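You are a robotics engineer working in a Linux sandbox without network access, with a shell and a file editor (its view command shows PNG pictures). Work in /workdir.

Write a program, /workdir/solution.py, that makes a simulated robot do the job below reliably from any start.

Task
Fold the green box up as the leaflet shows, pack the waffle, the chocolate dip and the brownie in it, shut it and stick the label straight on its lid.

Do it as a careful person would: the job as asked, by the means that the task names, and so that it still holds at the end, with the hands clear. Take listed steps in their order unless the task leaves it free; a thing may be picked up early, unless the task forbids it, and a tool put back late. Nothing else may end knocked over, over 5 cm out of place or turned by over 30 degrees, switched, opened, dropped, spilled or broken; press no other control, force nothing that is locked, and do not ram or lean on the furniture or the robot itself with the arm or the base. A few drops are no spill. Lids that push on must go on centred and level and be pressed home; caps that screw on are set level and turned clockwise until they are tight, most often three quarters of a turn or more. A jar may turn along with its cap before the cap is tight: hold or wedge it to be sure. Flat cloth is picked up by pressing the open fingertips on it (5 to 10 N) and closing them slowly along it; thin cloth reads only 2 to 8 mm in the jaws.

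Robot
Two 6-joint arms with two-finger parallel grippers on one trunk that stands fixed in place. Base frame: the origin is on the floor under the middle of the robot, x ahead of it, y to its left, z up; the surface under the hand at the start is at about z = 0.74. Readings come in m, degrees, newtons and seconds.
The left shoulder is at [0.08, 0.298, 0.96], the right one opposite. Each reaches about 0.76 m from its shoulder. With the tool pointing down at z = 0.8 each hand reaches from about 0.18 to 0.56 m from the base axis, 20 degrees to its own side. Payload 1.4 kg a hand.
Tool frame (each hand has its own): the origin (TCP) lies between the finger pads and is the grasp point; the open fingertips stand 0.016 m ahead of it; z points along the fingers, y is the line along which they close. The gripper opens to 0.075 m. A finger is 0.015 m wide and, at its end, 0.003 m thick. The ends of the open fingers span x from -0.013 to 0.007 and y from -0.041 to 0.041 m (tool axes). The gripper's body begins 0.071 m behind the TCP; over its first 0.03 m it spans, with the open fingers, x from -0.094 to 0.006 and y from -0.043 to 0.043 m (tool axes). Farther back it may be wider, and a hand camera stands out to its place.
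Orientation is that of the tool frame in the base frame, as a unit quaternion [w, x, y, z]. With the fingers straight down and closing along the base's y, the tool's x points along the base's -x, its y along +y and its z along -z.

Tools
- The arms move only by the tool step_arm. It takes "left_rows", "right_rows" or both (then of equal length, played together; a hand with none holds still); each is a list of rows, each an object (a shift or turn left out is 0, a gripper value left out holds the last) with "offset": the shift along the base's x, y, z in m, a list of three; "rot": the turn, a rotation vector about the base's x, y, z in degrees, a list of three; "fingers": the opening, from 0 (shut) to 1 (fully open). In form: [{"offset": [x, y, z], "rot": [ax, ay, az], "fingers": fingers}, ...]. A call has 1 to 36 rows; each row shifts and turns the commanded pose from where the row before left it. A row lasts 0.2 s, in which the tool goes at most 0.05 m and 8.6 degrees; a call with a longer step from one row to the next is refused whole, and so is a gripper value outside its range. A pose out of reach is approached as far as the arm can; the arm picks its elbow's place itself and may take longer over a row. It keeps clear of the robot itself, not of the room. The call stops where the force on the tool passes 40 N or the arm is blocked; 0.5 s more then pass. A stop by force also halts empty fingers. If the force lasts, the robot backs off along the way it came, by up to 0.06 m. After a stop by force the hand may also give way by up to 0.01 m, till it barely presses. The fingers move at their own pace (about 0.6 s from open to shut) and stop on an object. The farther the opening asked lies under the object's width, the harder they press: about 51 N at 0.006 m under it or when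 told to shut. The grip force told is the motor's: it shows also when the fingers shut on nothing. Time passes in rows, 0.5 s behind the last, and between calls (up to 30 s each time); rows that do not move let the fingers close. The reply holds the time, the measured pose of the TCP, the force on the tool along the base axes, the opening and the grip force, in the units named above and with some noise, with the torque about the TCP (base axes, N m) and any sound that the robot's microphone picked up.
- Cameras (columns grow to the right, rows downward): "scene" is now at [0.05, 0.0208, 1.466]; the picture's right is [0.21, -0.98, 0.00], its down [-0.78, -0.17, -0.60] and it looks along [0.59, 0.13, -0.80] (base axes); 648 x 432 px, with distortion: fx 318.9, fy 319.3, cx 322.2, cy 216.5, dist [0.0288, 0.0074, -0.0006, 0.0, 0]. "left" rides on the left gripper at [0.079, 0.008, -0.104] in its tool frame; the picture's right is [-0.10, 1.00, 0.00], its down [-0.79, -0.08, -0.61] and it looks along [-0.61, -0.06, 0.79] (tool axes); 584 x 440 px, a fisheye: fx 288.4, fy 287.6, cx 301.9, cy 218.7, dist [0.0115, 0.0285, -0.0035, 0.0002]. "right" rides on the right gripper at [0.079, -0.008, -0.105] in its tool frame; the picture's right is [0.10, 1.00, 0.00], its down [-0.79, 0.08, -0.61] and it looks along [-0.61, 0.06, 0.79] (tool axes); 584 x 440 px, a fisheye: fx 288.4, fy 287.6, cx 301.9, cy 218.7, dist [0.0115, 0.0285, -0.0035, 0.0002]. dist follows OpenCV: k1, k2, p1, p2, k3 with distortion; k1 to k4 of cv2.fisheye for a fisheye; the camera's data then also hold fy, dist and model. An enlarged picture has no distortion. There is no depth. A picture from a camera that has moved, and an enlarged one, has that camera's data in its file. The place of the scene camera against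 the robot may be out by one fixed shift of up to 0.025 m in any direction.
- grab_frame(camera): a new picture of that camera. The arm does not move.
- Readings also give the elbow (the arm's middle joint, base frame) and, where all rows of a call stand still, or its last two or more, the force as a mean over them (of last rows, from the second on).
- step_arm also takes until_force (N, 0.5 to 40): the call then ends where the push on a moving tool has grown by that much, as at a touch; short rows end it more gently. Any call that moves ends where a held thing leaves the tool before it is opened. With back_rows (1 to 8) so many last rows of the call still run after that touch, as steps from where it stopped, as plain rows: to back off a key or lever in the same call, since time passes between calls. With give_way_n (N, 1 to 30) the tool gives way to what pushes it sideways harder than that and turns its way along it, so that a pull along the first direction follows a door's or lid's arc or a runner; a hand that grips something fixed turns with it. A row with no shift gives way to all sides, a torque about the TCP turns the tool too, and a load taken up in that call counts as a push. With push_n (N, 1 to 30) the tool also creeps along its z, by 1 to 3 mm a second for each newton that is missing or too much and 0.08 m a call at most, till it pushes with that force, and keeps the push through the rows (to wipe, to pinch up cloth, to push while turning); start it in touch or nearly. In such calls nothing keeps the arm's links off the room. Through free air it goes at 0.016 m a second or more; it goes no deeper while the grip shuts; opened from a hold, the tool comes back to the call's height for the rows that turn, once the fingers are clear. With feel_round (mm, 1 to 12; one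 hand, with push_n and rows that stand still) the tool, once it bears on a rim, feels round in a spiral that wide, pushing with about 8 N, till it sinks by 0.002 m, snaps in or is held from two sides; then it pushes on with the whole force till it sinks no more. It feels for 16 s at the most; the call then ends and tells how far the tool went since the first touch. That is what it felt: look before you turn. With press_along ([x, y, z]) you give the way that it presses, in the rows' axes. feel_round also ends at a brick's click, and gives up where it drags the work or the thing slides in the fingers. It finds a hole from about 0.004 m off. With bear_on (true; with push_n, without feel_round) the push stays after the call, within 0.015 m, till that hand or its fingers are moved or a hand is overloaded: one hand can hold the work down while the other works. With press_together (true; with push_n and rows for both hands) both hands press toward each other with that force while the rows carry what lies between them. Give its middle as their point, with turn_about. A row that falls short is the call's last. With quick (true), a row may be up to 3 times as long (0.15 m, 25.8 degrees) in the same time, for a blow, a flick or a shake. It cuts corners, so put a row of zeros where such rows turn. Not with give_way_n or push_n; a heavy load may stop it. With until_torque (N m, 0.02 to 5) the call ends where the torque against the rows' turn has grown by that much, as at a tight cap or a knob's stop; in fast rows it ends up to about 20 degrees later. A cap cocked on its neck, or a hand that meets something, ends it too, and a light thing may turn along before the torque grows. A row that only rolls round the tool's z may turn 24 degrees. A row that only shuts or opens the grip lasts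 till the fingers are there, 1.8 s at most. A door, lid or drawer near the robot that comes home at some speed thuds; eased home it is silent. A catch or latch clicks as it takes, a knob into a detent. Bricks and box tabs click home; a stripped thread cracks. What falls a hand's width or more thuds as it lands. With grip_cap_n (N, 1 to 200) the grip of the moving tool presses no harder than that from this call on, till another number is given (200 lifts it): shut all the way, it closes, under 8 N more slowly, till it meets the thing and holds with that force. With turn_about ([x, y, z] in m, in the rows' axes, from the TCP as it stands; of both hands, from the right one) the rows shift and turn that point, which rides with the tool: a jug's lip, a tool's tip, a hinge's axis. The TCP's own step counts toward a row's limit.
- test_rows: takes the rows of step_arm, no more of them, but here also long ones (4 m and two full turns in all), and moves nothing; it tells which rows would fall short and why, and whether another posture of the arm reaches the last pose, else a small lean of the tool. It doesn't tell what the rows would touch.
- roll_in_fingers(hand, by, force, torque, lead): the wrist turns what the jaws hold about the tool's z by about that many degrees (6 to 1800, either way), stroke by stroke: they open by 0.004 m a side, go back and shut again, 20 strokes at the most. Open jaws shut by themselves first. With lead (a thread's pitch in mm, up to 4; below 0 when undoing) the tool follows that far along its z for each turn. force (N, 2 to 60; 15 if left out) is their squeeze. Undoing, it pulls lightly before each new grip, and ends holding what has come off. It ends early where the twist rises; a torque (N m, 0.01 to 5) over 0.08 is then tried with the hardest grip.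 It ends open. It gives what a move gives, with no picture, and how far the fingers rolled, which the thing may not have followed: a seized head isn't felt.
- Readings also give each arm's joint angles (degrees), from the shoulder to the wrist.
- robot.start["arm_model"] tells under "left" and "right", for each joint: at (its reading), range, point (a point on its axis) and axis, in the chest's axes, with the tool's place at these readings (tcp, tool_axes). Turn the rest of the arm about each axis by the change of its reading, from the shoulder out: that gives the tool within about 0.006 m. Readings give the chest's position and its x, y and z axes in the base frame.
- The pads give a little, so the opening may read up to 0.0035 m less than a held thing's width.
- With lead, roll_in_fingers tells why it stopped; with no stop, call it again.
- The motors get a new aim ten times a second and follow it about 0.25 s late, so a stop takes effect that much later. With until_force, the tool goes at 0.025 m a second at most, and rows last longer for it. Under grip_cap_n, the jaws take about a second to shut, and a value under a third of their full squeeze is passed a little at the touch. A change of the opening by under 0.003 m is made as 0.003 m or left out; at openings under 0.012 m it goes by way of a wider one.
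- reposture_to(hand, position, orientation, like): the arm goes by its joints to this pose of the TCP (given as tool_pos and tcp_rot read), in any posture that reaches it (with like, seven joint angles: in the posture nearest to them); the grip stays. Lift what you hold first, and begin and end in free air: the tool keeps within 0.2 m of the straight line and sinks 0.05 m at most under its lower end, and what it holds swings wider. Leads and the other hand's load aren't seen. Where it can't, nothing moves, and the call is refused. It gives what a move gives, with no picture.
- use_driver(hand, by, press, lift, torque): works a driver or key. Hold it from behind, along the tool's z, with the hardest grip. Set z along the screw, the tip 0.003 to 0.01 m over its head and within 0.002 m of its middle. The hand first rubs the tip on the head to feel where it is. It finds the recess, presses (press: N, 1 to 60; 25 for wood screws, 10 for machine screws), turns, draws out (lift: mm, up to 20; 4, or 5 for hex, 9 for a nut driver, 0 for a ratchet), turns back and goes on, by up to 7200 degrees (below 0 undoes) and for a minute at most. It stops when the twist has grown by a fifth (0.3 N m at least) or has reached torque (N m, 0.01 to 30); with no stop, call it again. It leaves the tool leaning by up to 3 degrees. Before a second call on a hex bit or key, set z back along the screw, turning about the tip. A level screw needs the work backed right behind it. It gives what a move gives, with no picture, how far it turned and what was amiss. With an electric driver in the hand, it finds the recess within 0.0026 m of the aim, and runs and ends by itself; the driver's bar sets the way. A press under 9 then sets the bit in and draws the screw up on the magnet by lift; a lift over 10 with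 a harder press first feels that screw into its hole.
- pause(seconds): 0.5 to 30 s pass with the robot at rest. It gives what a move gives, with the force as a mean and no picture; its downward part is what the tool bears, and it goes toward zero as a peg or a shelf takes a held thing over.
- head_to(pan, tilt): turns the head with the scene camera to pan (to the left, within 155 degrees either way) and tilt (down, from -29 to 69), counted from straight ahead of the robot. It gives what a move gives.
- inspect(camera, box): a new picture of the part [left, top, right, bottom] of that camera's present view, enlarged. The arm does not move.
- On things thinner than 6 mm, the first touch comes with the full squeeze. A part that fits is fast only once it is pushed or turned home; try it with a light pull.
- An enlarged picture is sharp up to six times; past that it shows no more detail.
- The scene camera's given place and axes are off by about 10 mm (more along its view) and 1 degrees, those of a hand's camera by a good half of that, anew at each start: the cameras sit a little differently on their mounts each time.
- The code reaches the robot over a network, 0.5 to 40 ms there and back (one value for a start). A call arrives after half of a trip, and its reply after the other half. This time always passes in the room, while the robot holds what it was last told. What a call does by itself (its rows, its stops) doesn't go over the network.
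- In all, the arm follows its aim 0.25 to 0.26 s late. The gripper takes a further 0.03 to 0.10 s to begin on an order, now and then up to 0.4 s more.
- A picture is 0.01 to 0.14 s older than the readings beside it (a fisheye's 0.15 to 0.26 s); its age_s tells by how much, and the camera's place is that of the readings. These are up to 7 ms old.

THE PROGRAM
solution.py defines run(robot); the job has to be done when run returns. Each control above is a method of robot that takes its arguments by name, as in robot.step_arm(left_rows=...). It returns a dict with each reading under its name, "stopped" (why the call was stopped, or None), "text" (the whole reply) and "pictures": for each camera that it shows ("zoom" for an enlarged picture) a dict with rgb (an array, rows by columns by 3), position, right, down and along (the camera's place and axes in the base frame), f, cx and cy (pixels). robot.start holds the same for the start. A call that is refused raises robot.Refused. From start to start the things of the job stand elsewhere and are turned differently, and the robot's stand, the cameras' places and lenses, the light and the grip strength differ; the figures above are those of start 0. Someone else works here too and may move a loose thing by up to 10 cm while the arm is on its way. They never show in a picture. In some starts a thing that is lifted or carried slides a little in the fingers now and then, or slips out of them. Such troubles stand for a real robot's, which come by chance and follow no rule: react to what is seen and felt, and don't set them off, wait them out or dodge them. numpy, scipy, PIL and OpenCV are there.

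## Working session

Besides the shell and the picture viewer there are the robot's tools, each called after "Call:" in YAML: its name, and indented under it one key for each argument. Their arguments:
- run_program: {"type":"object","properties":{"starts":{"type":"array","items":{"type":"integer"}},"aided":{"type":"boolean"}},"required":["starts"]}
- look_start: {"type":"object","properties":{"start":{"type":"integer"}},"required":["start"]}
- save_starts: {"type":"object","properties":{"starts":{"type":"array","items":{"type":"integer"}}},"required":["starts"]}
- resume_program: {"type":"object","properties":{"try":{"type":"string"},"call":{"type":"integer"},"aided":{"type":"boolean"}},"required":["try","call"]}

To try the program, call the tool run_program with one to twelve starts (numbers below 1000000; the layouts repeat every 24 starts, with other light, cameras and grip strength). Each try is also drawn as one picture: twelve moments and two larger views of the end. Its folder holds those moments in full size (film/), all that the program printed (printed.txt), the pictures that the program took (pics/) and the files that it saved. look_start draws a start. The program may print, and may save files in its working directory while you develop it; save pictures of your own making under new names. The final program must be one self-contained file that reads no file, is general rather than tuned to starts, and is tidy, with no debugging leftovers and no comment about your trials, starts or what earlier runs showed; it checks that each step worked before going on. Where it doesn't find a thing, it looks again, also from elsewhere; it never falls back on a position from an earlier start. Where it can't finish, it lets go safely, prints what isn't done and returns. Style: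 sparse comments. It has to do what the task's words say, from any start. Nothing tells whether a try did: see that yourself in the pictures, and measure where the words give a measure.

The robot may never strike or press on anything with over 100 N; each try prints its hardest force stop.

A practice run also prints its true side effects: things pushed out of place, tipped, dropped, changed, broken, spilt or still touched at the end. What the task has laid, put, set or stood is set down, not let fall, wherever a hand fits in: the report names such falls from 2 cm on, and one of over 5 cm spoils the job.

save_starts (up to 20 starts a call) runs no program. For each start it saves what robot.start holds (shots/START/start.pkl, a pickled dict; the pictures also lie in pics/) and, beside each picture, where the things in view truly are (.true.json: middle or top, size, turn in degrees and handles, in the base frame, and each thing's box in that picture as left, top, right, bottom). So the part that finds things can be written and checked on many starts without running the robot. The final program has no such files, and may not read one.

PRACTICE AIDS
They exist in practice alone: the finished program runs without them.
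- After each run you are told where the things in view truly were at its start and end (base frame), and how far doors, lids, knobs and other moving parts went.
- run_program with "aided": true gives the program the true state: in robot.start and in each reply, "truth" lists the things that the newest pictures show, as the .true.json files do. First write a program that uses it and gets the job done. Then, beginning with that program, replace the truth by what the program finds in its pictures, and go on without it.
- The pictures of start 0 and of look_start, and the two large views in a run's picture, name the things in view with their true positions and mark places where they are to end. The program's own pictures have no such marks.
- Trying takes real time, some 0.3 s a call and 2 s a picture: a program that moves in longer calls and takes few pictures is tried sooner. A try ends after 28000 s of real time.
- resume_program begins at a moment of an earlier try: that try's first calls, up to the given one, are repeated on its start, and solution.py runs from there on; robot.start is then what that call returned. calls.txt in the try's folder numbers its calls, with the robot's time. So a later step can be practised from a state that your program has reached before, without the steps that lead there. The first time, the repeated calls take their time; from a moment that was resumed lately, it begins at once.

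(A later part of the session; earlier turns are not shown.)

```bash
cd /workdir && cat src/56_food.py src/57_layout.py src/75_label.py
```

```text
# ---------------------------------------------------------------- food
# A thing's frame lies on the table under its middle, with x along its length.

FOOD = {"waffle": mm(120, 56, 18), "chocolate dip": mm(52, 52, 17), "brownie": mm(65, 45, 16)}
FEEDER = mm(120, 118, 75)
LABEL = mm(60, 90, 0)
LABEL_ON_FEEDER = pose(mm(0, -38, 75))
GENTLE = 4.0


def patch(size, step=0.012):
    return grid(*(np.linspace(-a / 2, a / 2, int(a / step) + 2) for a in size[:2]))


def distance(F, size, P):
    """How far these points lie outside a thing's footprint."""
    Q = np.abs(apply(inv(F), P)[..., :2]) - size[:2] / 2
    return beyond(Q[..., 0], Q[..., 1])


def grasp(turn, lean, along=0):
    """The hand in a thing's frame: jaws across its width at turn 0, leaning toward the camera's side."""
    low = 3 + 7 * abs(np.sin(np.radians(lean)))
    return pose(R=rz(turn)) @ tool(mm(along + (9 - low) * tan(lean), 0, low), (tan(lean), 0, -1), (-1, 0, 0))


def span(name, G):
    return FOOD[name][int(abs(G[1, 1]) > 0.7)]


class Packer(Slider):
    def can_take(self, name, F, G):
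        """Whether the left hand can go to this grasp, clear of the box and with its open fingers clear of the other food."""
        fingers = apply(F @ G, grid((-0.02, 0, 0.008), (-0.043, -0.035, 0.035, 0.043)) + TIP)
        if any(distance(P, FOOD[other], fingers).min() < 0.003 for other, P in self.food.items() if other != name):
            return False
        q, ease = self.left.comfort(F @ G)
        return ease > 2 and min(self.left.room(q, box).min() for box in (self.obstacles(), self.open_box)) > 0.004

    def packing(self, name, F):
        """A grasp for this food at F, and the hand's pose in the box frame that sets it down; None if there is none.

        The hand has to lean toward the box's front, so that its wrist stays off the upright lid."""
        if name == "waffle":
            tilted = pose(mm(-10, 27, 0)) @ hinge(mm(0, -28, 0), (1, 0, 0), np.radians(18))
            choices = [(grasp(turn, lean), tilted @ grasp(0, lean)) for lean in (12, 20, 4) for turn in (0, 180)]
        elif name == "brownie":
            choices = [(grasp(turn, lean), pose(mm(-36, -16, 0), rz(90)) @ grasp(0, lean)) for lean in (17, 21) for turn in (90, 270)]
        else:
            tilted = pose(mm(44, -19, 0)) @ hinge(mm(-22, 0, 0), (0, -1, 0), np.radians(7)) @ pose(R=rz(90))
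            ahead = np.degrees(np.arctan2(F[1, 3] - 0.3, F[0, 3] - 0.06)) - yaw_of(F)
            choices = [(grasp(ahead + turn, lean), tilted @ grasp(0, lean)) for lean in (17, 21) for turn in (0, -30, 30, -60, 60, -90, 90)]
        return next(((G, T) for G, T in choices if self.can_take(name, F, G)), None)

    def grasps(self, name):
        """Any grasps that serve to move this food on the table, the best first."""
        turns = range(0, 360, 20) if name == "chocolate dip" else (0, 180, 90, 270) if name == "brownie" else (0, 180)
        leans = (0, 14, -14, 28, -28, 38, -38, 46)
        for along in (0, -20, 20, -40, 40) if name == "waffle" else (0,):
            yield from (G for lean in leans for turn in turns for G in [grasp(turn, lean, along)] if self.can_take(name, self.food[name], G))

    def free_places(self, name, taken):
        """Places on the table for this food that are clear of the points `taken`, the nearest first."""
        now, size = self.food[name], FOOD[name]
        others = [apply(F, patch(FOOD[other] + 0.02)) for other, F in self.food.items() if other != name]
        taken = np.concatenate([taken] + others)
        places = [pose([x, y, TABLE], rz(yaw_of(now) + turn)) for turn in range(-90, 91, 30)
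                  for x in np.arange(self.table_front + 0.04, 0.6, 0.02) for y in np.arange(0.15, self.table_left - 0.03, 0.02)]
        for F in sorted(places, key=lambda F: gap(F, now) @ np.array([1, 0.001]) + 0.5 * abs(F[0, 3] - 0.42)):
            x, y, _ = apply(F, patch(size, 1)).T
            if x.min() > self.table_front + 0.015 and y.max() < self.table_left - 0.025 and distance(F, size, taken).min() > 0.012:
                yield F

    def take_up(self, name, G):
        """Looks again from just above, then grips gently; False if the food isn't in the jaws."""
        arm = self.left
        self.approach(arm, raised(self.food[name] @ G, 0.04), 1.0, tolerance=None)
        before = self.food[name]
        if not self.look_closely(name) or gap(before, self.food[name])[0] > 0.015 or not self.can_take(name, self.food[name], G):
            return False
        T = self.food[name] @ G
        self.go({arm: raised(T, 0.026)}, tolerance=0.002)
        self.go({arm: [raised(T, 0.004)]}, step=0.005, tolerance=0.0015)
        if arm.lag[2] < -0.005:
            return False
        self.go({arm: [raised(T, -0.005)] * 2}, step=0.003)
        T = raised(T, np.clip(0.003 - 0.005 - arm.lag[2], -0.002, 0.006))
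        self.go({arm: T}, step=0.003, tolerance=0.0015)
        self.grip(arm, 0.0, grip_cap_n=GENTLE)
        self.trace("gripped " + name, arm)
        if -0.017 < arm.width - span(name, G) < 0.006:
            arm.cargo = apply(inv(G), patch(FOOD[name] - 0.016, 0.02) + mm(0, 0, 9))
            self.go({arm: raised(arm.goal, 0.03)}, step=0.01)
            return True
        self.grip(arm, 1.0)
        return False

    def carry(self, path, clear):
        """Carries the food over to the first of these poses of the hand, and slowly through the others."""
        arm, width = self.left, self.left.width
        self.play({arm: self.transit(arm, lifted(arm.goal, clear), lifted(path[0], clear))})
        self.settle([arm], 0.002)
        for T in path:
            if arm.width < width - 0.008 or np.linalg.norm(arm.lag) > 0.015:
                raise Stopped("the food has slipped out or met something")
            self.go({arm: T}, step=0.012 if T is path[0] else 0.005, tolerance=0.002)

    def set_down(self, name, G, path, clear, opening):
        """Lets the food go at the end of this path; if it can't get there, where it was taken from."""
        arm = self.left
        try:
            self.carry(path, clear)
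        except Trouble:
            if arm.width > span(name, G) - 0.02:
                T = self.food[name] @ G
                self.carry([raised(T, 0.02), T], clear)
            raise
        finally:
            arm.cargo = arm.cargo[:0]
        self.trace("set down", arm)
        self.grip(arm, min(1.0, (arm.width + opening) / OPEN))

    def move_aside(self, name, taken):
        """Moves food to a free place, if possible one from which it can be packed."""
        grasps = list(islice(self.grasps(name), 6))
        if not grasps:
            return self.pull_in(name, taken)
        places = ((F, G) for F in self.free_places(name, taken) for G in grasps if self.can_take(name, F, G))
        first = next(places, None)
        if first is None:
            raise Trouble("there is no free place for the %s" % name)
        F, G = next((found for found in chain([first], islice(places, 400)) if self.packing(name, found[0])), first)
        if self.take_up(name, G):
            self.set_down(name, G, [raised(F @ G, 0.02), F @ G], 0.04, OPEN)
            self.food[name] = F
        self.go({self.left: raised(self.left.goal, 0.05)}, step=0.012)

    def pull_in(self, name, taken):
        """Draws food that is too far off for a grasp toward the robot, with a fingertip lightly on its top."""
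        arm, size = self.left, FOOD[name]
        shoulder = np.r_[arm.chain.points[0, :2], TABLE + size[2]]

        def touch():
            spots = apply(self.food[name], patch(np.maximum(size - [0.045, 0.036, 0], 0.002), 1) + [0, 0, size[2]])
            spot = min(spots, key=lambda p: np.linalg.norm(p - shoulder))
            out = unit(spot - shoulder)
            poses = [tool(spot, out * tan(lean) - [0, 0, 1], -out) @ pose(mm(-6, 0, 0)) for lean in range(20, 55, 2)]
            return next((T for T in poses if arm.comfort(T)[1] > 2), poses[-1]), spot

        T, spot = touch()
        way = np.array([0.5, max(spot[1], self.place[1, 3] + 0.27), spot[2]]) - spot
        lane = np.concatenate([apply(shifted(self.food[name], k * way), patch(size + 0.03)) for k in np.linspace(0, 1.2, 9)])
        for other, F in self.food.items():
            if other != name and distance(F, FOOD[other], lane).min() < 0 and next(self.grasps(other), None) is not None:
                return self.move_aside(other, np.r_[taken, lane])
        self.approach(arm, raised(T, 0.03), 0.0, clear=0.06, tolerance=None)
        if self.look_closely(name):
            T, _ = touch()
            self.go({arm: raised(T, 0.008)}, step=0.008, tolerance=0.002)
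            self.go({arm: T}, step=0.003, loads={arm: [0, 0, -2]})
            self.trace("touch", arm)
            self.go({arm: shifted(T, 0.1 * way)}, step=0.006, loads={arm: 1.5 * unit(way) - [0, 0, 2]})
            self.go({arm: shifted(T, way)}, step=0.01)
            self.trace("pulled", arm)
        self.go({arm: raised(arm.T, 0.05)}, step=0.012, loads={arm: np.zeros(3)})

    def pack(self, name):
        """Lowers the food in front of its place, then pushes it back, which leaves room for the tuck flap."""
        arm = self.left
        G, T = self.packing(name, self.food[name])
        if not self.take_up(name, G):
            return
        T = self.B @ T
        if name == "waffle":
            self.set_down(name, G, [shifted(T, self.force(0, v, z) / 1000) for v, z in ((-20, 80), (-5, 22), (0, 0))], 0.095, 0.008)
            self.play({arm: [shifted(T, self.force(0, -0.002, 0.004))] * 2})
            self.grip(arm, (FOOD[name][1] - 0.006) / OPEN)
            self.trace("pushed", arm)
            self.grip(arm, (FOOD[name][1] + 0.004) / OPEN)
        else:
            path = [shifted(T, self.force(0, v, z) / 1000) for v, z in ((-3, 75), (-11, 26), (-10, 4), (0, 1))]
            self.set_down(name, G, path, 0.095, span(name, G) + 0.008 - arm.width)
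        self.go({arm: [shifted(arm.goal, -0.02 * T[:3, 2]), raised(shifted(arm.goal, -0.04 * T[:3, 2]), 0.06)]}, step=0.012)
# ---------------------------------------------------------------- making room

BLANK = np.r_[EDGE_POINT[EDGE_OPEN][::2], grid(np.arange(-0.2, 0.21, 0.04), (-0.03, 0.01, 0.04)),
              grid(np.arange(-0.12, 0.13, 0.04), np.arange(-0.1, 0.23, 0.04))]


def elbow_room(side, wide):
    """Where the fingers work beside the flat blank, in the box frame."""
    return np.r_[grid(side * np.arange(0.24, 0.245 + wide + 0.005, 0.005), np.arange(-0.015, 0.095, 0.015)),
                 grid(side * np.arange(0.15, 0.165 + wide, 0.01), np.arange(-0.15, 0.18, 0.02))]


class Arranger(Packer):
    def choose_place(self):
        """Where the box is folded, packed and shut: lid away from the robot, and far enough from the feeder."""
        x = max(0.422, self.table_front + 0.07)
        for y in np.arange(0.05, 0.22, 0.005):
            self.place = pose([x, y, TABLE + CARD], rz(-90))
            if (self.to_feeder(apply(self.place, elbow_room(1, 0.048))).min() > 0
                    and self.to_feeder(apply(self.place, BLANK)).min() > 0.02):
                break
        y = max(0.02, apply(self.feeder, patch(FEEDER, 1))[:, 1].max() + 0.16)
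        places = [pose([max(0.438, x) + dx, y, TABLE + CARD], rz(-90)) for dx in (0, 0.015, -0.012, 0.03)]
        self.last_place = next((B for B in places if self.label_plans(B)), places[0])
        self.packing_place = pose([min(self.last_place[0, 3] + 0.035, 0.485), y + 0.01, TABLE + CARD], rz(-66 + 110 * (y - 0.02)))
        self.open_box = cKDTree(box_points(self.packing_place, UPRIGHT))
        note("places", *(np.round(B[:2, 3] * 1000) for B in (self.place, self.packing_place, self.last_place)))

    def slide_route(self):
        """Poses that take the blank to its place: to a spot with room, round, and on."""
        start, goal = (np.r_[apply(T, HUB)[:2], yaw_of(T)] for T in (self.B, self.place))
        turn = wrap(goal[2] - start[2])
        now = apply(self.B, BLANK)
        room = min(0.02, self.to_feeder(now).min() - 0.002)
        farthest = max(now[:, 0].max(), apply(self.place, BLANK)[:, 0].max()) + 0.012
        best = np.inf, None
        for by in (turn, turn - 360 * np.sign(turn))[:1 + (abs(turn) > 100)]:
            end = np.r_[goal[:2], start[2] + by]
            routes = [[start, end]] + [[start, (x, y, start[2] + early * by), (x, y, end[2]), end] for early in (0, 0.3)
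                                       for x in goal[0] + np.array([-0.03, 0, 0.03]) for y in np.arange(-0.04, 0.22, 0.025)]
            for route in routes:
                stops = [pose([x, y, TABLE + CARD], rz(yaw)) @ pose(-HUB) for a, b in zip(route, route[1:])
                         for x, y, yaw in np.linspace(a, b, int(np.linalg.norm(np.subtract(b, a) * [50, 50, 0.15])) + 2)[1:]]
                swept = np.array([apply(T, BLANK) for T in stops])
                cost = (len(stops) + 4000 * max(0, room - self.to_feeder(swept).min())
                        + 3000 * max(0, swept[..., 0].max() - farthest) + 100 * swept[..., 1].max())
                if cost < best[0]:
                    best = cost, stops
        return best[1]

    def needed(self, route):
        return np.concatenate([apply(T, BLANK) for T in route]
                              + [apply(self.place, elbow_room(-1, 0.022)), apply(self.packing_place, patch(mm(260, 200), 0.03))])

    def arrange(self):
        """Slides the blank to its place, with the food out of its way and where it can be picked up later."""
        self.tried, moves = np.zeros(len(SPOTS)), dict.fromkeys(FOOD, 0)
        for _ in range(30):
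            route = self.slide_route()
            taken = self.needed(route)
            blocking = [name for name, F in self.food.items() if distance(F, FOOD[name], taken).min() < 0.005]
            d, a = gap(self.B, self.place)
            placed = d < 0.009 and a < 3
            if placed and not blocking:
                blocking = [name for name, F in self.food.items() if not self.packing(name, F) and moves[name] < 3]
            if blocking:
                name = max(blocking, key=lambda name: self.food[name][1, 3])
                moves[name] += 1
                self.trying(self.move_aside, name, np.r_[taken, apply(self.B, BLANK)])
                self.park([self.left])
                self.survey()
            elif not placed:
                turned = np.cumsum([gap(A, B)[1] for A, B in zip([self.B] + route, route)])
                stage = [T for T, by in zip(route, turned) if by <= turned[-1] / (turned[-1] // 62 + 1) + 3]
                self.trying(self.drag, self.drag_paths(stage))
                self.park()
                self.look_flat()
            else:
                return
        raise Trouble("the flat box can't be brought to a place for folding")
# ---------------------------------------------------------------- the label
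# The label's frame lies in its middle, with y from the free end toward the feeder.

LID_TOP = 0.068
STICK_AT = pose([0.02, 0, LID_TOP])
FINGER_BACKS = np.array([(x, s * (3 + b / 4), 16 - b) for s in (-1, 1) for b in range(0, 88, 6) for x in (7, -1 - 0.9 * b)]
                        + [(x, s * 43, z) for s in (-1, 1) for x in range(-94, 7, 20) for z in (-71, -101)]) / 1000
FINGER = np.array([(x, y, 16 - b) for b in range(0, 88, 4) for x in np.linspace(7, -8 - b, 6) for y in (0, 3 + b / 4)]) / 1000
# The robot keeps its arms farther apart than their shapes ask for, except at the fingertips.
HULL_BERTH = np.r_[np.where(HULL[:, 2] > -0.03, -0.012, 0.014), [0.014] * 6]


def nip(style, v, z):
    """Jaws across the label's faces: tilted about its width by one angle, and turned in that plane by the other."""
    tilt, turn, side = style
    along = rx(-tilt) @ rz(turn) @ [0, 1, 0]
    return tool(mm(turn / 6, v, z), along, side * np.cross(rx(-tilt)[:, 2], along))


def laying_height(style):
    """How near the lid the fingertips can come before another part of the hand meets the box, in mm."""
    P = apply(STICK_AT @ nip(style, -26, 0), FINGER_BACKS)
    over = (np.abs(P[:, 0]) < 0.11) & (np.abs(P[:, 1]) < 0.068)
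    return max(20, 1000 * (LID_TOP - P[over, 2].min()) + 4)


def fits_feeder(style):
    """Whether the open jaws come to the label with one finger over it and one under it, clear of the feeder."""
    for back in (0, 10, 20, 30):
        T = nip(style, -33, 2) @ pose(mm(0, 0, -back))
        for s in (-1, 1):
            P = apply(T, (FINGER + [0, 0.021, 0]) * [1, s, 1])
            if (((distance(np.eye(4), LABEL + 0.004, P) < 0) & (np.sign(s * T[2, 1]) * P[:, 2] < 0.003)).any()
                    or ((distance(inv(LABEL_ON_FEEDER), FEEDER + 0.008, P) < 0) & (P[:, 2] < 0.005)).any()):
                return False
    return True


class Labeller(Shutter):
    def label_plans(self, B):
        """An arm, its pinch at the feeder, the like pinch on a box at B, and the other hand's poses; the best first."""
        box, pinnings = cKDTree(box_points(B, SHUT)), {arm: self.pinnings(self.other(arm), B) for arm in self.arms}

        def taking(arm, style):
            T = self.label @ nip(style, -33, 2)
            least = 12 if fits_feeder(style) else -1000
            for T in (T, T @ pose(mm(0, 0, -30)), self.label @ nip(style, -10, 75)):
                if least > -4:
                    q, ease = arm.comfort(T)
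                    least = min(least, ease, 1000 * arm.room(q, box).min() - 14)
            return least - 0.4 * abs(style[0] - 35) if least > -4 else -1000

        def laying(arm, style):
            low, least, joints = laying_height(style), 12, []
            for place in ((-12, 70), (-26, low), (-62, low + 6)):
                q, ease = arm.comfort(B @ STICK_AT @ nip(style, *place))
                least, joints = min(least, ease), joints + [q]
                if least < -4:
                    return -1000, []
            spare, pins = self.pinning(arm, joints[1:], pinnings[arm])
            return least + min(spare, 5) - 0.6 * low - 0.7 * abs(style[0] - 38), pins

        plans = []
        for arm, turn, side in product(self.arms, range(-75, 76, 15), (1, -1)):
            ease, take = max((taking(arm, style), style) for tilt in (20, 30, 40, 50, 60) for style in [(tilt, turn, side)])
            if ease > -500:
                rating, pins, lay = max(((*laying(arm, style), style) for tilt in (35, 42, 50, 60) for style in [(tilt, turn, side)]),
                                        key=lambda r: r[0])
                plans.append((rating + ease, arm, take, lay, pins))
        return [plan for rating, *plan in sorted(plans, key=lambda plan: -plan[0]) if rating > -500]

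    def peel_label(self, arm, style):
        self.approach(arm, self.label @ nip(style, -33, 2) @ pose(mm(0, 0, -30)), 0.56, clear=0.12, tolerance=0.003)
        before = self.label
        if not self.look_at_label(arm) or gap(before, self.label)[0] > 0.015:
            raise Trouble("the label is not where it was seen")
        self.go({arm: self.label @ nip(style, -33, 2)}, step=0.006, tolerance=0.001)
        if np.linalg.norm(arm.lag) > 0.006:
            raise Stopped("the jaws don't get to the label")
        self.grip(arm, 0.0, grip_cap_n=20)
        self.go({arm: [self.label @ nip(style, v, z) for v, z in ((-31, 12), (-26, 25), (-18, 45), (-10, 75))]}, step=0.006)

    def pinnings(self, arm, B):
        """Poses in which this arm's fingertips can press on the label's far half, with its hull there and just above."""
        poses = [B @ STICK_AT @ tool(mm(arm.side * 6, 29, 0), (-arm.side * out, ahead, -1), camera) for out in (0.3, 0.6, 0.9, 1.3)
                 for ahead in (-0.6, -0.3, 0, 0.3) for camera in ((0, -1, 0), (arm.side, -1, 0), (arm.side, 0, 0), (-arm.side, -1, 0))]
        return [(T, [arm.hull(q), arm.hull(arm.solve(raised(T, 0.04), q)[0])]) for T in poses for q, ease in [arm.comfort(T)] if ease > 4]

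    def pinning(self, arm, joints, choices):
        """The pinnings that stay farthest from the arm that lays the label, and the best one's room to spare (mm)."""
        hulls = [arm.hull(q) for q in joints]

        def spare(others):
            return 1000 * min((np.linalg.norm(a[:, None] - b, axis=-1) - (ra + HULL_BERTH)[:, None] - rb - HULL_BERTH).min()
                              for a, ra in hulls for b, rb in others)

        rated = sorted(((spare(others), T) for T, others in choices), key=lambda c: 10 * c[1][2, 2] - min(c[0], 15))
        return rated[0][0] if rated else -1000, [T for _, T in rated[:6:3]]

    def lay_label(self, arm, style, pins):
        """Touches the far end down and unrolls the label; the other hand pins it while the fingers are drawn off its glue."""
        low, F, other = laying_height(style), self.B @ STICK_AT, self.other(arm)
        free = 0.078 * np.array(polar(style[0] + 5, 1000))

        def tip(z):
            return F @ nip(style, np.interp(z, [10, free[1] - 10, free[1]], [-33, 38 - free[0], 45 - free[0]]), z)

        self.approach(arm, tip(free[1] + 12), None, clear=0.12, tolerance=0.001)
        self.trace("over", arm)
        self.go({arm: [tip(z) for z in np.linspace(free[1], low, 6)]}, step=0.004, tolerance=0.001)
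        self.trace("laid", arm)
        for T in pins:
            if self.trying(self.press_on, other, T):
                break
        self.trace("pinned", other)
        self.play({arm: [raised(tip(low), 0.003)] * 3}, 0.13, grip_cap_n=200)
        self.go({arm: F @ nip(style, -62, low + 6)}, step=0.004)
        self.trace("off", arm)
        self.let_go(other, 0.025)
        self.go({other: shifted(other.goal, self.force(other.side * 0.08, 0, 0.02))})

    def press_on(self, arm, T):
        self.approach(arm, raised(T, 0.004), 0.0, clear=LID_TOP + 0.03, tolerance=None)
        self.go({arm: T}, step=0.004, loads={arm: [0, 0, -3]})
        self.bear({arm: [0, 0, -7]}, 3)
        if np.linalg.norm(arm.lag) > 0.015:
            raise Stopped("the fingertips don't get to the label")

    def rub_label(self, arm):
        for u, v in ((0, 30), (0, 0), (-15, -33), (15, -33)):
            self.press_on(arm, self.label @ tool(mm(u, v, 0), (-0.3, 0.15, -1), (0, -1, 0)))
            self.let_go(arm, 0.025)
```

```bash
cd /workdir && cat tmp/v3.py tmp/v1.py tmp/vis.py; grep -n "self.look\|self.survey\|self.angles\[[^]]*\] *=\|self.angles.update" src/60_fold.py src/70_lid.py src/20_arm.py
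```

```text
exec(open('/workdir/tmp/vis.py').read())
import time
def hidden_of(v,d,B):
    C,R=[],[]
    for T,w,P in d['arms']:
        C+=[apply(T,HULL[:,:3]),np.linspace(P[4],P[3],3),np.linspace(P[3],P[2],9),np.linspace(P[2],P[1],9),apply(T,np.linspace([0,0,-.135],[.075,0,-.112],5))]
        R+=[HULL[:,3]+.012,[.075]*3,[.06]*9,[.06]*9,[.022]*5]
    m=balls_mask(v,np.concatenate(C),np.concatenate(R))
    if d['angles']['outerL']>80: cv2.fillConvexPoly(m,cv2.convexHull(v.project(apply(B,mm(*product((-92,92),(-45,52),(10,66))))).astype(np.int32)),1)
    return m
def groups_of(tag):
    g=[]
    for n in tag.split()[1:]:
        g+={'front':['front','fearL','fearR'],'outerL':['outerL topL'],'outerR':['outerR topR'],'lid':['lid tuck'],'tuck':[]}.get(n,[n])
    return g
def true_state(d):
    fresh={n for k,n in NAMES.items() if k in d['truth']}
    return d['B'],d['angles'],fresh
def draw(v,s,B,A,tag=''):
    i,m,l,_=s.edges(B,A); p=m[:,:2]; lo=np.maximum(p.min(0)-25,0).astype(int); hi=(p.max(0)+25).astype(int); Z=2
    im=cv2.resize(bright(v),None,fx=Z,fy=Z,interpolation=cv2.INTER_CUBIC)
    for q in s.points: im[min(int(q[1]*Z+1),im.shape[0]-1),min(int(q[0]*Z+1),im.shape[1]-1)]=(0,255,255)
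    for q,c in zip(m,EDGE_CUT[i]): cv2.line(im,tuple((q[:2]*Z+1).astype(int)),tuple(((q[:2]+2*q[2:])*Z+1).astype(int)),(0,0,255) if c else (255,0,255),1)
    im=np.ascontiguousarray(im[lo[1]*Z:hi[1]*Z,lo[0]*Z:hi[0]*Z]); cv2.putText(im,tag,(5,25),0,0.7,(255,255,0),2); return im
def track(run,verbose=True):
    out=[]; state=None
    for f in sorted(glob.glob('runs/%s/v*.pkl'%run)):
        v,d=getview(f)
        if not d['tag'].startswith('look'): continue
        B0,A0=d['before']; Bt,At,fresh=true_state(d)
        if max(At.values())<3: state=None; continue
        A0=dict(A0 if state is None else state); g=groups_of(d['tag'])
        locked=At['outerL']>86 and At['outerR']>86 and At['innerL']>80 and At['innerR']>80
        if locked: A0.update({n:90.0 for n in CREASES if UPRIGHT[n]}); free=['lid','tuck','wingL','wingR']
        else:
            free=[n for n in CREASES if n not in('tuck','wingL','wingR')]
            for c in 'LR':
                if At['outer'+c]>86 and At['inner'+c]>80: A0.update({'outer'+c:90,'top'+c:88,'inner'+c:92})
        t=time.time(); s=Sighting(v,hidden_of(v,d,B0)); B,A=s.fit(B0,A0,g,free); state=A
        e=np.r_[(B[:2,3]-Bt[:2,3])*1000,wrap(yaw_of(B)-yaw_of(Bt))]
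        out.append(dict(f=f,tag=d['tag'],e=e,A=A,At=At,B=B,fresh=fresh,t=time.time()-t,doubt=s.doubt(B,A),seen='green box' in d['truth']))
        if verbose: print(os.path.basename(f)[1:4],d['tag'][5:],np.round(e,1),' '.join('%s %.0f/%.0f%s'%(n,A[n],At[n],'' if n in fresh else '?') for n in CREASES if abs(A[n]-At[n])>2.5 or n in d['tag']),'%.1fs'%(time.time()-t),flush=True)
    return out
if __name__=='__main__' and len(sys.argv)>1 and 'NOMAIN' not in globals():
    for r in sys.argv[1:]: pickle.dump(track(r,len(sys.argv)==2),open('tmp/track_%s.pkl'%r,'wb'))
exec(open('/workdir/tmp/vis.py').read())
fs=sorted(glob.glob('runs/%s/v*.pkl'%sys.argv[1]))
print(' | '.join('%s %s'%(os.path.basename(f)[1:4],pickle.load(open(f,'rb'))['tag'].replace('look','l')) for f in fs))
if len(sys.argv)>2:
    ims=[]
    for c in sys.argv[2:]:
        v,d=getview(vfile(sys.argv[1]+':'+c)); im=bright(v); cv2.putText(im,c+' '+d['tag'],(5,25),0,0.8,(0,255,255),2); ims.append(im)
    print(im.shape); tile(ims,3,640,480)
exec(open('/workdir/tmp/off.py').read())
def getview(f):
    d=pickle.load(open(f,'rb')); rgb=cv2.imdecode(d['rgb'],1); w=d['view']; T=w['T']
    p=dict(rgb=rgb,right=T[:3,0],down=T[:3,1],along=T[:3,2],position=T[:3,3],f=w['f'][0],fy=w['f'][1],cx=w['c'][0],cy=w['c'][1],model=w['model'],dist=w['dist'])
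    return View(p),d
def vfile(a):
    r,c=a.split(':'); return sorted(glob.glob('/workdir/runs/%s*/v%03d_*.pkl'%(r,int(c))))[0]
def bright(v): return np.ascontiguousarray((255*(v.rgb[:,:,::-1]/255.)**0.7).astype(np.uint8))
def tile(ims,n,w=760,h=560,out='tmp/out.jpg'):
    o=[]
    for im in ims:
        s=min(w/im.shape[1],h/im.shape[0]); im=cv2.resize(im,None,fx=s,fy=s,interpolation=cv2.INTER_AREA); c=np.zeros((h,w,3),np.uint8); c[:im.shape[0],:im.shape[1]]=im[:h,:w]; o.append(c)
    o+=[o[0]*0]*(-len(o)%n); cv2.imwrite('/workdir/'+out,np.vstack([np.hstack(o[i:i+n]) for i in range(0,len(o),n)]))
src/60_fold.py:46:            self.look()
src/60_fold.py:61:            self.look()
src/60_fold.py:266:            self.look("back")
src/70_lid.py:14:        self.look()
```

```bash
cd /workdir && cat src/60_fold.py
```

```text
# ---------------------------------------------------------------- folding

class Folder(Arranger):
    """Moves that fold the box. Places are in mm in the box frame; s is -1 on the left and 1 on the right."""

    def at(self, tip, along, camera=(0, -1, 0), finger=None, width=OPEN):
        """Tool pose; with `finger` (a direction), the tip of the finger on that side goes to `tip`."""
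        T = tool(mm(*tip), along, camera)
        if finger is not None:
            T = T @ pose([0, -width / 2 * np.sign(T[:3, 1] @ finger), 0])
        return self.B @ T

    def on_panel(self, name, angles, tip, along, camera):
        return panel_poses(self.B, angles)[name] @ tool(mm(*tip), along, camera)

    def spot(self, name, point, **angles):
        """A point of a panel, in the box frame, with some creases at other angles than they are now."""
        return apply(panel_poses(np.eye(4), {**self.angles, **angles})[name], mm(*point)) * 1000

    def turning(self, T, point, axis, torque):
        """The force at the fingertips that puts this torque on a crease."""
        axis = self.force(*axis)
        lever = apply(T, TIP) - apply(self.B, mm(*point))
        lever -= axis * (lever @ axis)
        return torque * np.cross(axis, lever) / (lever @ lever)

    def hold(self, arm, spot=None, along=None):
        """Keeps a fingertip pressed on the box's floor, anew if the box has moved under it."""
        if spot is None:
            spot, along = ((30, 20, 0), (-0.55, 0, -1)) if arm is self.right else ((-16, 14, 0), (0.4, 0.6, -1))

        def press(arm):
            T = self.at(spot, along)
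            self.approach(arm, raised(T, 0.012), 0.0, tolerance=0.003)
            self.go({arm: T}, step=0.004)
            self.bear({arm: [0, 0, -17]})
            self.bear({arm: [0, 0, -17 + np.clip(arm.force[2] - 24, 0, 4)]}, 1)

        for _ in range(4):
            if arm.load[2] < -12 and np.linalg.norm((apply(inv(self.B) @ arm.T, TIP) - mm(*spot))[:2]) < 0.012:
                return
            if arm.load.any():
                self.let_go(arm, 0.03)
            self.put_back()
            self.trying(press, arm)
            self.look()
        raise Trouble("the box can't be held down")

    def put_back(self):
        """Slides the half-folded box back to its place: by its front wall, or with two fingertips while that is low."""
        for _ in range(3):
            d, a = gap(self.B, self.place)
            if d < 0.018 and a < 9:
                return
            self.park()
            if self.angles["front"] > 60:
                self.trying(self.tow, self.right)
            else:
                self.trying(self.drag, self.drag_paths([self.place]))
            self.park()
            self.look()

    def tow(self, arm):
        self.approach(arm, self.on_panel("front", self.angles, (arm.side * 35, -104, -0.8), (-arm.side * 0.2, 1, 0), (arm.side, 0, 0)), 0.5)
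        self.grip(arm, 0.0, grip_cap_n=35)
        self.turn_box(arm, self.place)
        self.release(arm, 0.03)

    def turn_box(self, arm, goal):
        """Slides the box to `goal` by the wall that this hand holds."""
        held = inv(self.B) @ arm.T
        self.play({arm: [arm.T] * 2}, loads={arm: [0, 0, -3]})
        self.go({arm: [B @ held for B in line(self.B, goal, 0.012, 5)]}, tolerance=0.003)
        self.B = arm.T @ inv(held)

    def let_go(self, arm, up=0.11):
        self.bear({arm: np.zeros(3)}, 3)
        self.go({arm: raised(arm.goal, up)})

    def edge_stroke(self, arm, crease, v, edge, stages):
        """Catches a side flap's edge with one pad and takes it through stages of (places, inward force).

        Places are counted outward and up from the crease. At first only friction lifts the edge."""
        s, holder, (x, z) = arm.side, self.other(arm), edge
        hold, harder = holder.load.copy(), min(self.attempt, 2)

        def pad(x, z):
            return arm.eased(self.at((s * (crease + x), v, z), (-s * tan(np.interp(x, [110, 135], [7, 1])), 0, -1),
                                     finger=(s, 0, 0)), self.B[:3, 0])

        def push(points, newtons, step, down=0):
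            inward = self.force(-s * newtons, 0, 0)
            self.go({arm: [pad(*p) for p in points]}, step=step,
                    loads={arm: inward - [0, 0, down], holder: hold - 0.45 * inward})

        if z < 16:
            down = 3.5 + 0.7 * harder
            self.approach(arm, pad(x + 10, 5), 1.0, tolerance=0.005)
            if arm.lag[2] < -0.008:
                raise Stopped("a finger has landed on something")
            push([(x + 9, -2), (x + 6, -3)], 0, 0.003, down)
            push([(x + 2, -3), (x - 2, -3)], 7, 0.003, down)
            push([(x - 3, -3), (x - 4, -3)], 9.5 + harder, 0.003, down - 0.5)
            push([(x - 2, max(7, z)), polar(15, np.hypot(x, z) - 2)], 7 + harder, 0.003)
        else:
            self.approach(arm, pad(x + 14, max(3, z - 22)), 1.0, tolerance=0.005)
            push([(x - 4, max(3, z - 22))], 3, 0.004)
        for points, newtons in stages:
            points = [p for p in points if p[0] < x - 3]
            if points:
                push(points, newtons if z < 16 else min(newtons, 3), 0.006 if newtons else 0.009)
        return pad

    def crease_back_ear(self, arm):
        pad = self.edge_stroke(arm, 100, 84, polar(self.angles["bear" + "LR"[arm.side > 0]], 56.3), (
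            ([polar(a, 52) for a in (20, 28, 36)], 6), ([(34, 31), (26, 31)], 3.5), ([polar(a, 40) for a in (62, 75)], 0.5),
            ([polar(a, 42) for a in range(85, 176, 10)], 0)))
        self.bear({arm: [0, 0, -6]}, 7)
        self.trace("flat", arm)
        self.go({arm: [pad(*polar(a, r)) for a, r in ((160, 44), (130, 46), (100, 50), (80, 60), (80, 90))]},
                step=0.015, loads={arm: np.zeros(3)})

    def lift_front_ear(self, arm):
        pad = self.edge_stroke(arm, 100, -90, polar(self.angles["fear" + "LR"[arm.side > 0]], 56.3), (
            ([polar(a, 52) for a in (20, 24, 28)], 2.8), ([polar(a, 45) for a in (34, 47)], 0), ([polar(47, 45)], 0)))
        self.go({arm: [pad(62, 25), pad(66, 60)]}, step=0.012)

    def lift_front_wall(self, arm):
        """Takes the raised ear as a handle, bends the front wall up by it and lays the ear flat again."""
        s, name = arm.side, "fear" + "LR"[arm.side > 0]

        def leaning(wall, lean):
            return self.on_panel(name, {"front": wall, name: 55}, (s * 126, -92, -0.8), (-s, tan(lean), 0), (0, -1, 0))

        lean = max((12, 15, 18, 21), key=lambda lean: min(arm.comfort(leaning(wall, lean))[1] for wall in (0, 56)))
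        T = leaning(0, lean)
        lower = apply(inv(self.B), apply(T, TIP) - 0.015 * T[:3, 1] * np.sign(T[2, 1])) * 1000

        def under(x, z):
            return shifted(T, self.force(s * (100 + x) - lower[0], 0, z - lower[2]) / 1000)

        self.approach(arm, under(68, 5), 0.4, tolerance=0.003)
        self.go({arm: [under(50, 5), under(40, 8), T]}, step=0.006)
        self.grip(arm, 0.0)
        self.go({arm: [leaning(a, lean) for a in (10, 20, 30, 40, 50, 56, 45, 35, 25)]}, turn=4)
        self.grip(arm, 0.4)
        self.go({arm: arm.goal @ pose([0, 0, -0.045])})

    def flatten_front_ear(self, arm):
        s, name = arm.side, "fear" + "LR"[arm.side > 0]
        wall = self.angles["front"] - 4

        def tip(w):
            p = apply(panel_poses(np.eye(4), {"front": wall, name: w})[name], mm(s * 146, -100, 1)) * 1000
            return self.at(p, (-s * 0.25, 0, -1))

        self.approach(arm, tip(45), 0.0, tolerance=None)
        self.go({arm: [tip(w) for w in (30, 15, 0, -8, -8, 15, 45)]}, step=0.005)

    def overbend_front_wall(self, arm):
        s = arm.side

        def tip(x, z, lean):
            return self.at((s * 42, -61.6 - x, z), (-s * 0.2, tan(lean), -1), (s, 0, 0))

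        def arc(angles, radius, lean, torque):
            path = [tip(*polar(a, radius), lean) for a in angles]
            self.go({arm: path}, step=0.008, loads={arm: self.turning(path[-1], (0, -61.6, 0), (-1, 0, 0), torque)})

        first = self.angles["front"]
        x, z = polar(first, 67.7)
        self.approach(arm, tip(x + 18, max(6, z - 22), 19), 0.0, tolerance=0.004)
        self.go({arm: tip(x - 3, max(6, z - 22), 24)}, step=0.006)
        for angles in ((20, 35), (50, 65), (80, 95), (110, 125)):
            if angles[0] > first - 5:
                arc(angles, 54, 24, 0.3 if angles[0] > 1.6 * first else 0.08)
        arc((135, 145), 56, 15, 0.4)
        for torque in (0.9, 1.15, 1.35, 1.5):
            arc((163,), 56, 15, torque)
            if np.linalg.norm(arm.force) > 30:
                break
        self.bear({arm: arm.load}, 12)
        self.trace("flat", arm)
        self.go({arm: [tip(*polar(a, 54), 15) for a in (155, 140)]}, step=0.01, loads={arm: np.zeros(3)})
        self.go({arm: [tip(*polar(a, 54), 15) for a in (120, 100, 85)] + [tip(25, 60, 10), tip(25, 100, 10)]}, step=0.015)

    def crease_front_ear(self, arm):
        """Sweeps the upright ear round with a fingertip, low down so that the wall isn't pushed over."""
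        s, wall = arm.side, min(self.angles["front"], 86) - 4

        def tip(w, up=0, off=4):
            (c, n), roll = polar(w, 1), np.interp(w, [10, 90], [70, 50])
            front, out = np.interp(w, [0, 40, 100, 150], [0.6, 0.45, 0, -0.3]), np.interp(w, [0, 60, 120, 170], [0, 0.25, 0.3, 0.2])
            ahead, inward = polar(roll, 1)
            z = 11 + up + max(0, 35 * n * np.cos(np.radians(wall)))
            return self.at((s * (100 + 35 * c + off * n), -61.6 + 35 * n - off * c, z), (-s * out, front, -1),
                           (-s * inward, -ahead, -front * ahead - out * inward))

        first = self.angles["fear" + "LR"[s > 0]] - 8
        self.approach(arm, tip(first, off=15), 0.0, tolerance=0.004)
        for last, newtons in ((30, 1), (90, 1.3), (150, 2.2), (180, 2.5)):
            if last > first:
                c, n = polar(last, newtons)
                self.go({arm: [tip(w) for w in np.linspace(first, last, int(last - first) // 10 + 2)]}, step=0.01,
                        loads={arm: self.force(-s * n, c, 0)})
                first = last
        self.trace("flat", arm)
        self.go({arm: [tip(w, up) for w, up in ((160, 0), (140, 15), (115, 35), (95, 55), (80, 85))]}, step=0.015,
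                loads={arm: np.zeros(3)})

    def side_edge(self, side):
        u, _, z = self.spot("inner" + "LR"[side > 0], (side * 242.5, 0, 0))
        return side * u - 103.3, z

    def lift_side(self, arm):
        pad = self.edge_stroke(arm, 103.3, 0, self.side_edge(arm.side), (
            ([(126, 41), (116, 46)], 4), ([(100, 52), (86, 59)], 2), ([polar(45, 102), polar(55, 104)], 0.5),
            ([polar(a, r) for a, r in ((65, 108), (75, 112), (87, 116), (99, 118))], 0)))
        self.bear({arm: np.zeros(3)})
        self.trace("up", arm)
        self.go({arm: [pad(*polar(a, r)) for a, r in ((70, 120), (55, 126), (42, 140), (40, 165), (50, 190))]}, step=0.02)

    def raise_back_wall(self, arm):
        """Pinches the back ear's corner and carries it round: the hand turns with it at first, then the ear pivots between the pads."""
        s, name, holder = arm.side, "bear" + "LR"[arm.side > 0], self.other(arm)
        first, ear = self.angles["back"], self.angles[name]

        def pinch(wall, lean):
            """The ear is turned in a little on the way, so that the fingers pass the front ear."""
            square, turned = (panel_poses(self.B, {"back": wall, name: w})[name] for w in (90, np.interp(wall, [45, 80], [min(ear, 95), 110])))
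            T = tool(apply(square, mm(s * 144, 104, -0.8)), self.force(0, tan(lean), -1), self.force(0, -1, 0))
            return turned @ inv(square) @ T @ pose(mm(-1, 0, 8))

        lean = next((lean for lean in range(4, 30, 2) if arm.comfort(pinch(first, lean))[0][2] > np.radians(49)), 30)
        self.approach(arm, raised(pinch(first, lean), 0.03), 0.6, tolerance=0.002)
        self.go({arm: pinch(first, lean)}, step=0.005, tolerance=0.002)
        if np.linalg.norm(arm.lag) > 0.008:
            raise Stopped("the jaws have missed the back ear")
        self.grip(arm, 0.0, grip_cap_n=22)
        hold = min(22.5, -holder.load[2] + 6)
        self.bear({holder: [0, 0, -hold]}, 4)
        rigid, torque, last = first + 40 - lean, 0.65, first
        for wall in [first + 8, rigid] + [wall for wall in (34, 46, 60, 75, 88) if wall > rigid + 7] + [96]:
            path = [pinch(w, np.interp(w, [first, rigid], [lean, 39.5])) for w in np.linspace(last, wall, 4)[1:]]
            pull = self.turning(path[-1], (0, 61.6, 0), (1, 0, 0), torque if wall > rigid else 0.3)
            load = pull + 10 * (wall > rigid) * unit(np.cross(self.force(1, 0, 0), pull))
            self.go({arm: path}, step=0.005, loads={arm: load, holder: [*(-0.5 * load[:2]), -hold if wall < 70 else -15]})
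            self.trace("wall %d %.2f" % (wall, torque), arm)
            torque, last = np.clip(torque + 8 * (wall > rigid) * arm.lag @ unit(pull), 0.45, 1.1), wall
        self.grip(arm, 0.0, grip_cap_n=30)
        self.play({arm: [arm.T] * 3}, loads={arm: [0, 0, -13], holder: np.zeros(3)})

    def trim_back_wall(self, arm):
        """Leaves the held back wall just short of upright: any farther in, the lid's wing would catch the side flap."""
        for _ in range(6):
            by = 88 - self.angles["back"] - max(0, self.angles["lid"] + 1)
            if -2 < by < 2.5 or by > 35:
                break
            T = hinge(apply(self.B, mm(0, 61.6, 0)), self.B[:3, 0], np.radians(by + (by > 0))) @ arm.T
            if by > 0:
                T = hinge(T[:3, 3], self.B[:3, 0], min(0, np.radians(45) - np.arccos(-T[2, 2]))) @ T
                self.go({arm: [T] * 3}, step=0.003, loads={arm: self.force(0, -min(4.5, 0.5 + 0.35 * by), -14 - min(4, 0.5 * by))})
                self.play({arm: [arm.T] * 3}, loads={arm: [0, 0, -14]})
            else:
                self.go({arm: [T] * 3}, step=0.003, loads={arm: arm.load + self.turning(T, (0, 61.6, 0), (1, 0, 0), max(0.03 * by, -0.12))})
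            self.look("back")
        self.grip(arm, 0.0, grip_cap_n=40)
        square = hinge(apply(self.B, mm(arm.side * 100, 61.6, 0)), (0, 0, arm.side), np.radians(8))
        self.go({arm: square @ arm.goal}, turn=3)

    def right_front_wall(self, arm):
        """Pushes the front wall nearly upright, from outside or inside; any farther in, it would catch the side flaps."""
        way = np.sign(88 - self.angles["front"])

        def tip(wall):
            return self.at((arm.side * 62, -62.4 - 5.5 * way - 47 * tan(90 - wall), 47), (-arm.side * 0.2, tan(11 + 14 * way), -1), (arm.side, 0, 0))

        clear = shifted(tip(self.angles["front"]), self.force(0, -0.016 * way, 0))
        self.approach(arm, clear, 0.0, tolerance=0.003)
        self.go({arm: tip(86.5 + 1.5 * way * self.attempt)}, step=0.004, tolerance=0.001)
        self.trace("righted", arm)
        self.go({arm: [clear, raised(clear, 0.05)]}, step=0.012)

    def roll_side(self, arm):
        """One fingertip pushes the side up and over; the other keeps the outer wall upright while the flap goes in."""
        s, c, holder = arm.side, "LR"[arm.side > 0], self.other(arm)
        hold, self.clicks = holder.load * [0, 0, 1], 0

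        def tip(a, z, lean, width):
            return self.at((s * a, 18, z), (-s * tan(lean), tan(36), -1), finger=(-s, 0, 0), width=width / 1000)

        def about(centre, radius, angle, lean, width):
            return (*np.add(centre, polar(angle, radius)), lean, width)

        first, (a, z) = self.angles["outer" + c], self.side_edge(s)
        if first + self.angles["top" + c] + self.angles["inner" + c] < 105:
            now = (a + 103.3 + 15, z - 20, 15, 14) if first < 62 else about((108, 0), 112, 75, 27, 54)
            stages = [([about((108, 0), 112, w, np.interp(w, [45, 80], [15, 30]), np.interp(w, [45, 90], [14, 62]))
                        for w in np.linspace(min(first + 8, 80), 90, 6)], 1.5, 0),
                      ([about((104, 68), 43, w, lean, 62) for w, lean in ((105, 34), (120, 40), (135, 45))], 3, 2)]
        else:
            x, z = polar(first, 68)
            now = (103.3 + max(a + 12, x - 30), max(z - 20, 12) + 49.5, 45, 70)
            stages = [([about(np.add((103.3, 0), polar(w, 52)), 70, 135, 45, 70) for w in np.linspace(first - 5, 84, 5)], 5, 0)]
        # Pressed near its root, the flap bends at the upper crease, which lets the tabs drop later.
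        stages += [([(70, 87, 45, 48)], 8, 3), ([(76, 73, 38, 36)], 7, 8), ([(74, 63, 28, 34), (69, 50, 16, 37)], 6, 7),
                   ([(60, 34, 5, 45), (57, 24, -2, 49), (64, 16, -10, 50)], 3, 3)]
        self.approach(arm, tip(*now), now[3] / 1000 / OPEN, clear=0.16, tolerance=None)
        for points, inward, down in stages:
            rows, now = ramp([now] + points, (7, 7, 3, 4)), points[-1]
            self.play({arm: [tip(*row) for row in rows]}, [row[3] / 1000 / OPEN for row in rows],
                      {arm: self.force(-s * inward, 0, -down), holder: hold + self.force(0.5 * s * inward, 0, 0)}, grip_cap_n=200)
            self.trace("roll", arm)
            if arm.lag[2] < -0.022 or np.linalg.norm(arm.lag) > 0.025:
                raise Stopped("the side doesn't roll in")
        self.bear({arm: [0, 0, -2], holder: hold}, 2)
        self.grip(arm, 0.0, grip_cap_n=35)
        self.trace("shut", arm)
        if not 0.006 < arm.width < 0.026:
            raise Stopped("the side wall is not between the jaws")
        self.grip(arm, 0.0, grip_cap_n=10)
        self.go({arm: tip(75, 22, 0, 50)}, step=0.004, turn=3, loads={arm: np.zeros(3)})
        self.bear({arm: [0, 0, -13]})
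        self.trace("down %s" % self.clicks, arm)
        self.press_ridge(arm)

    def press_ridge(self, arm):
        """Leans the jaws along the double wall till the palm presses its ridge and the tabs go home."""
        def astride(z):
            return self.at((arm.side * 100, 30, z), (0, tan(45), -1))

        self.grip(arm, 0.0, grip_cap_n=5)
        self.go({arm: astride(17)}, step=0.006, turn=3, loads={arm: np.zeros(3)})
        self.trace("leaned %s" % self.clicks, arm)
        arm.contact = PALM
        for newtons in (12, 19, 25, 30):
            self.go({arm: [astride(10)] * 3}, step=0.003, loads={arm: [0, 0, -newtons]})
            self.trace("palm %s" % self.clicks, arm)
            if arm.force[2] > 30:
                break
        self.play({arm: [arm.T] * 3}, loads={arm: [0, 0, -12]})
        self.grip(arm, 0.0, grip_cap_n=30)
```

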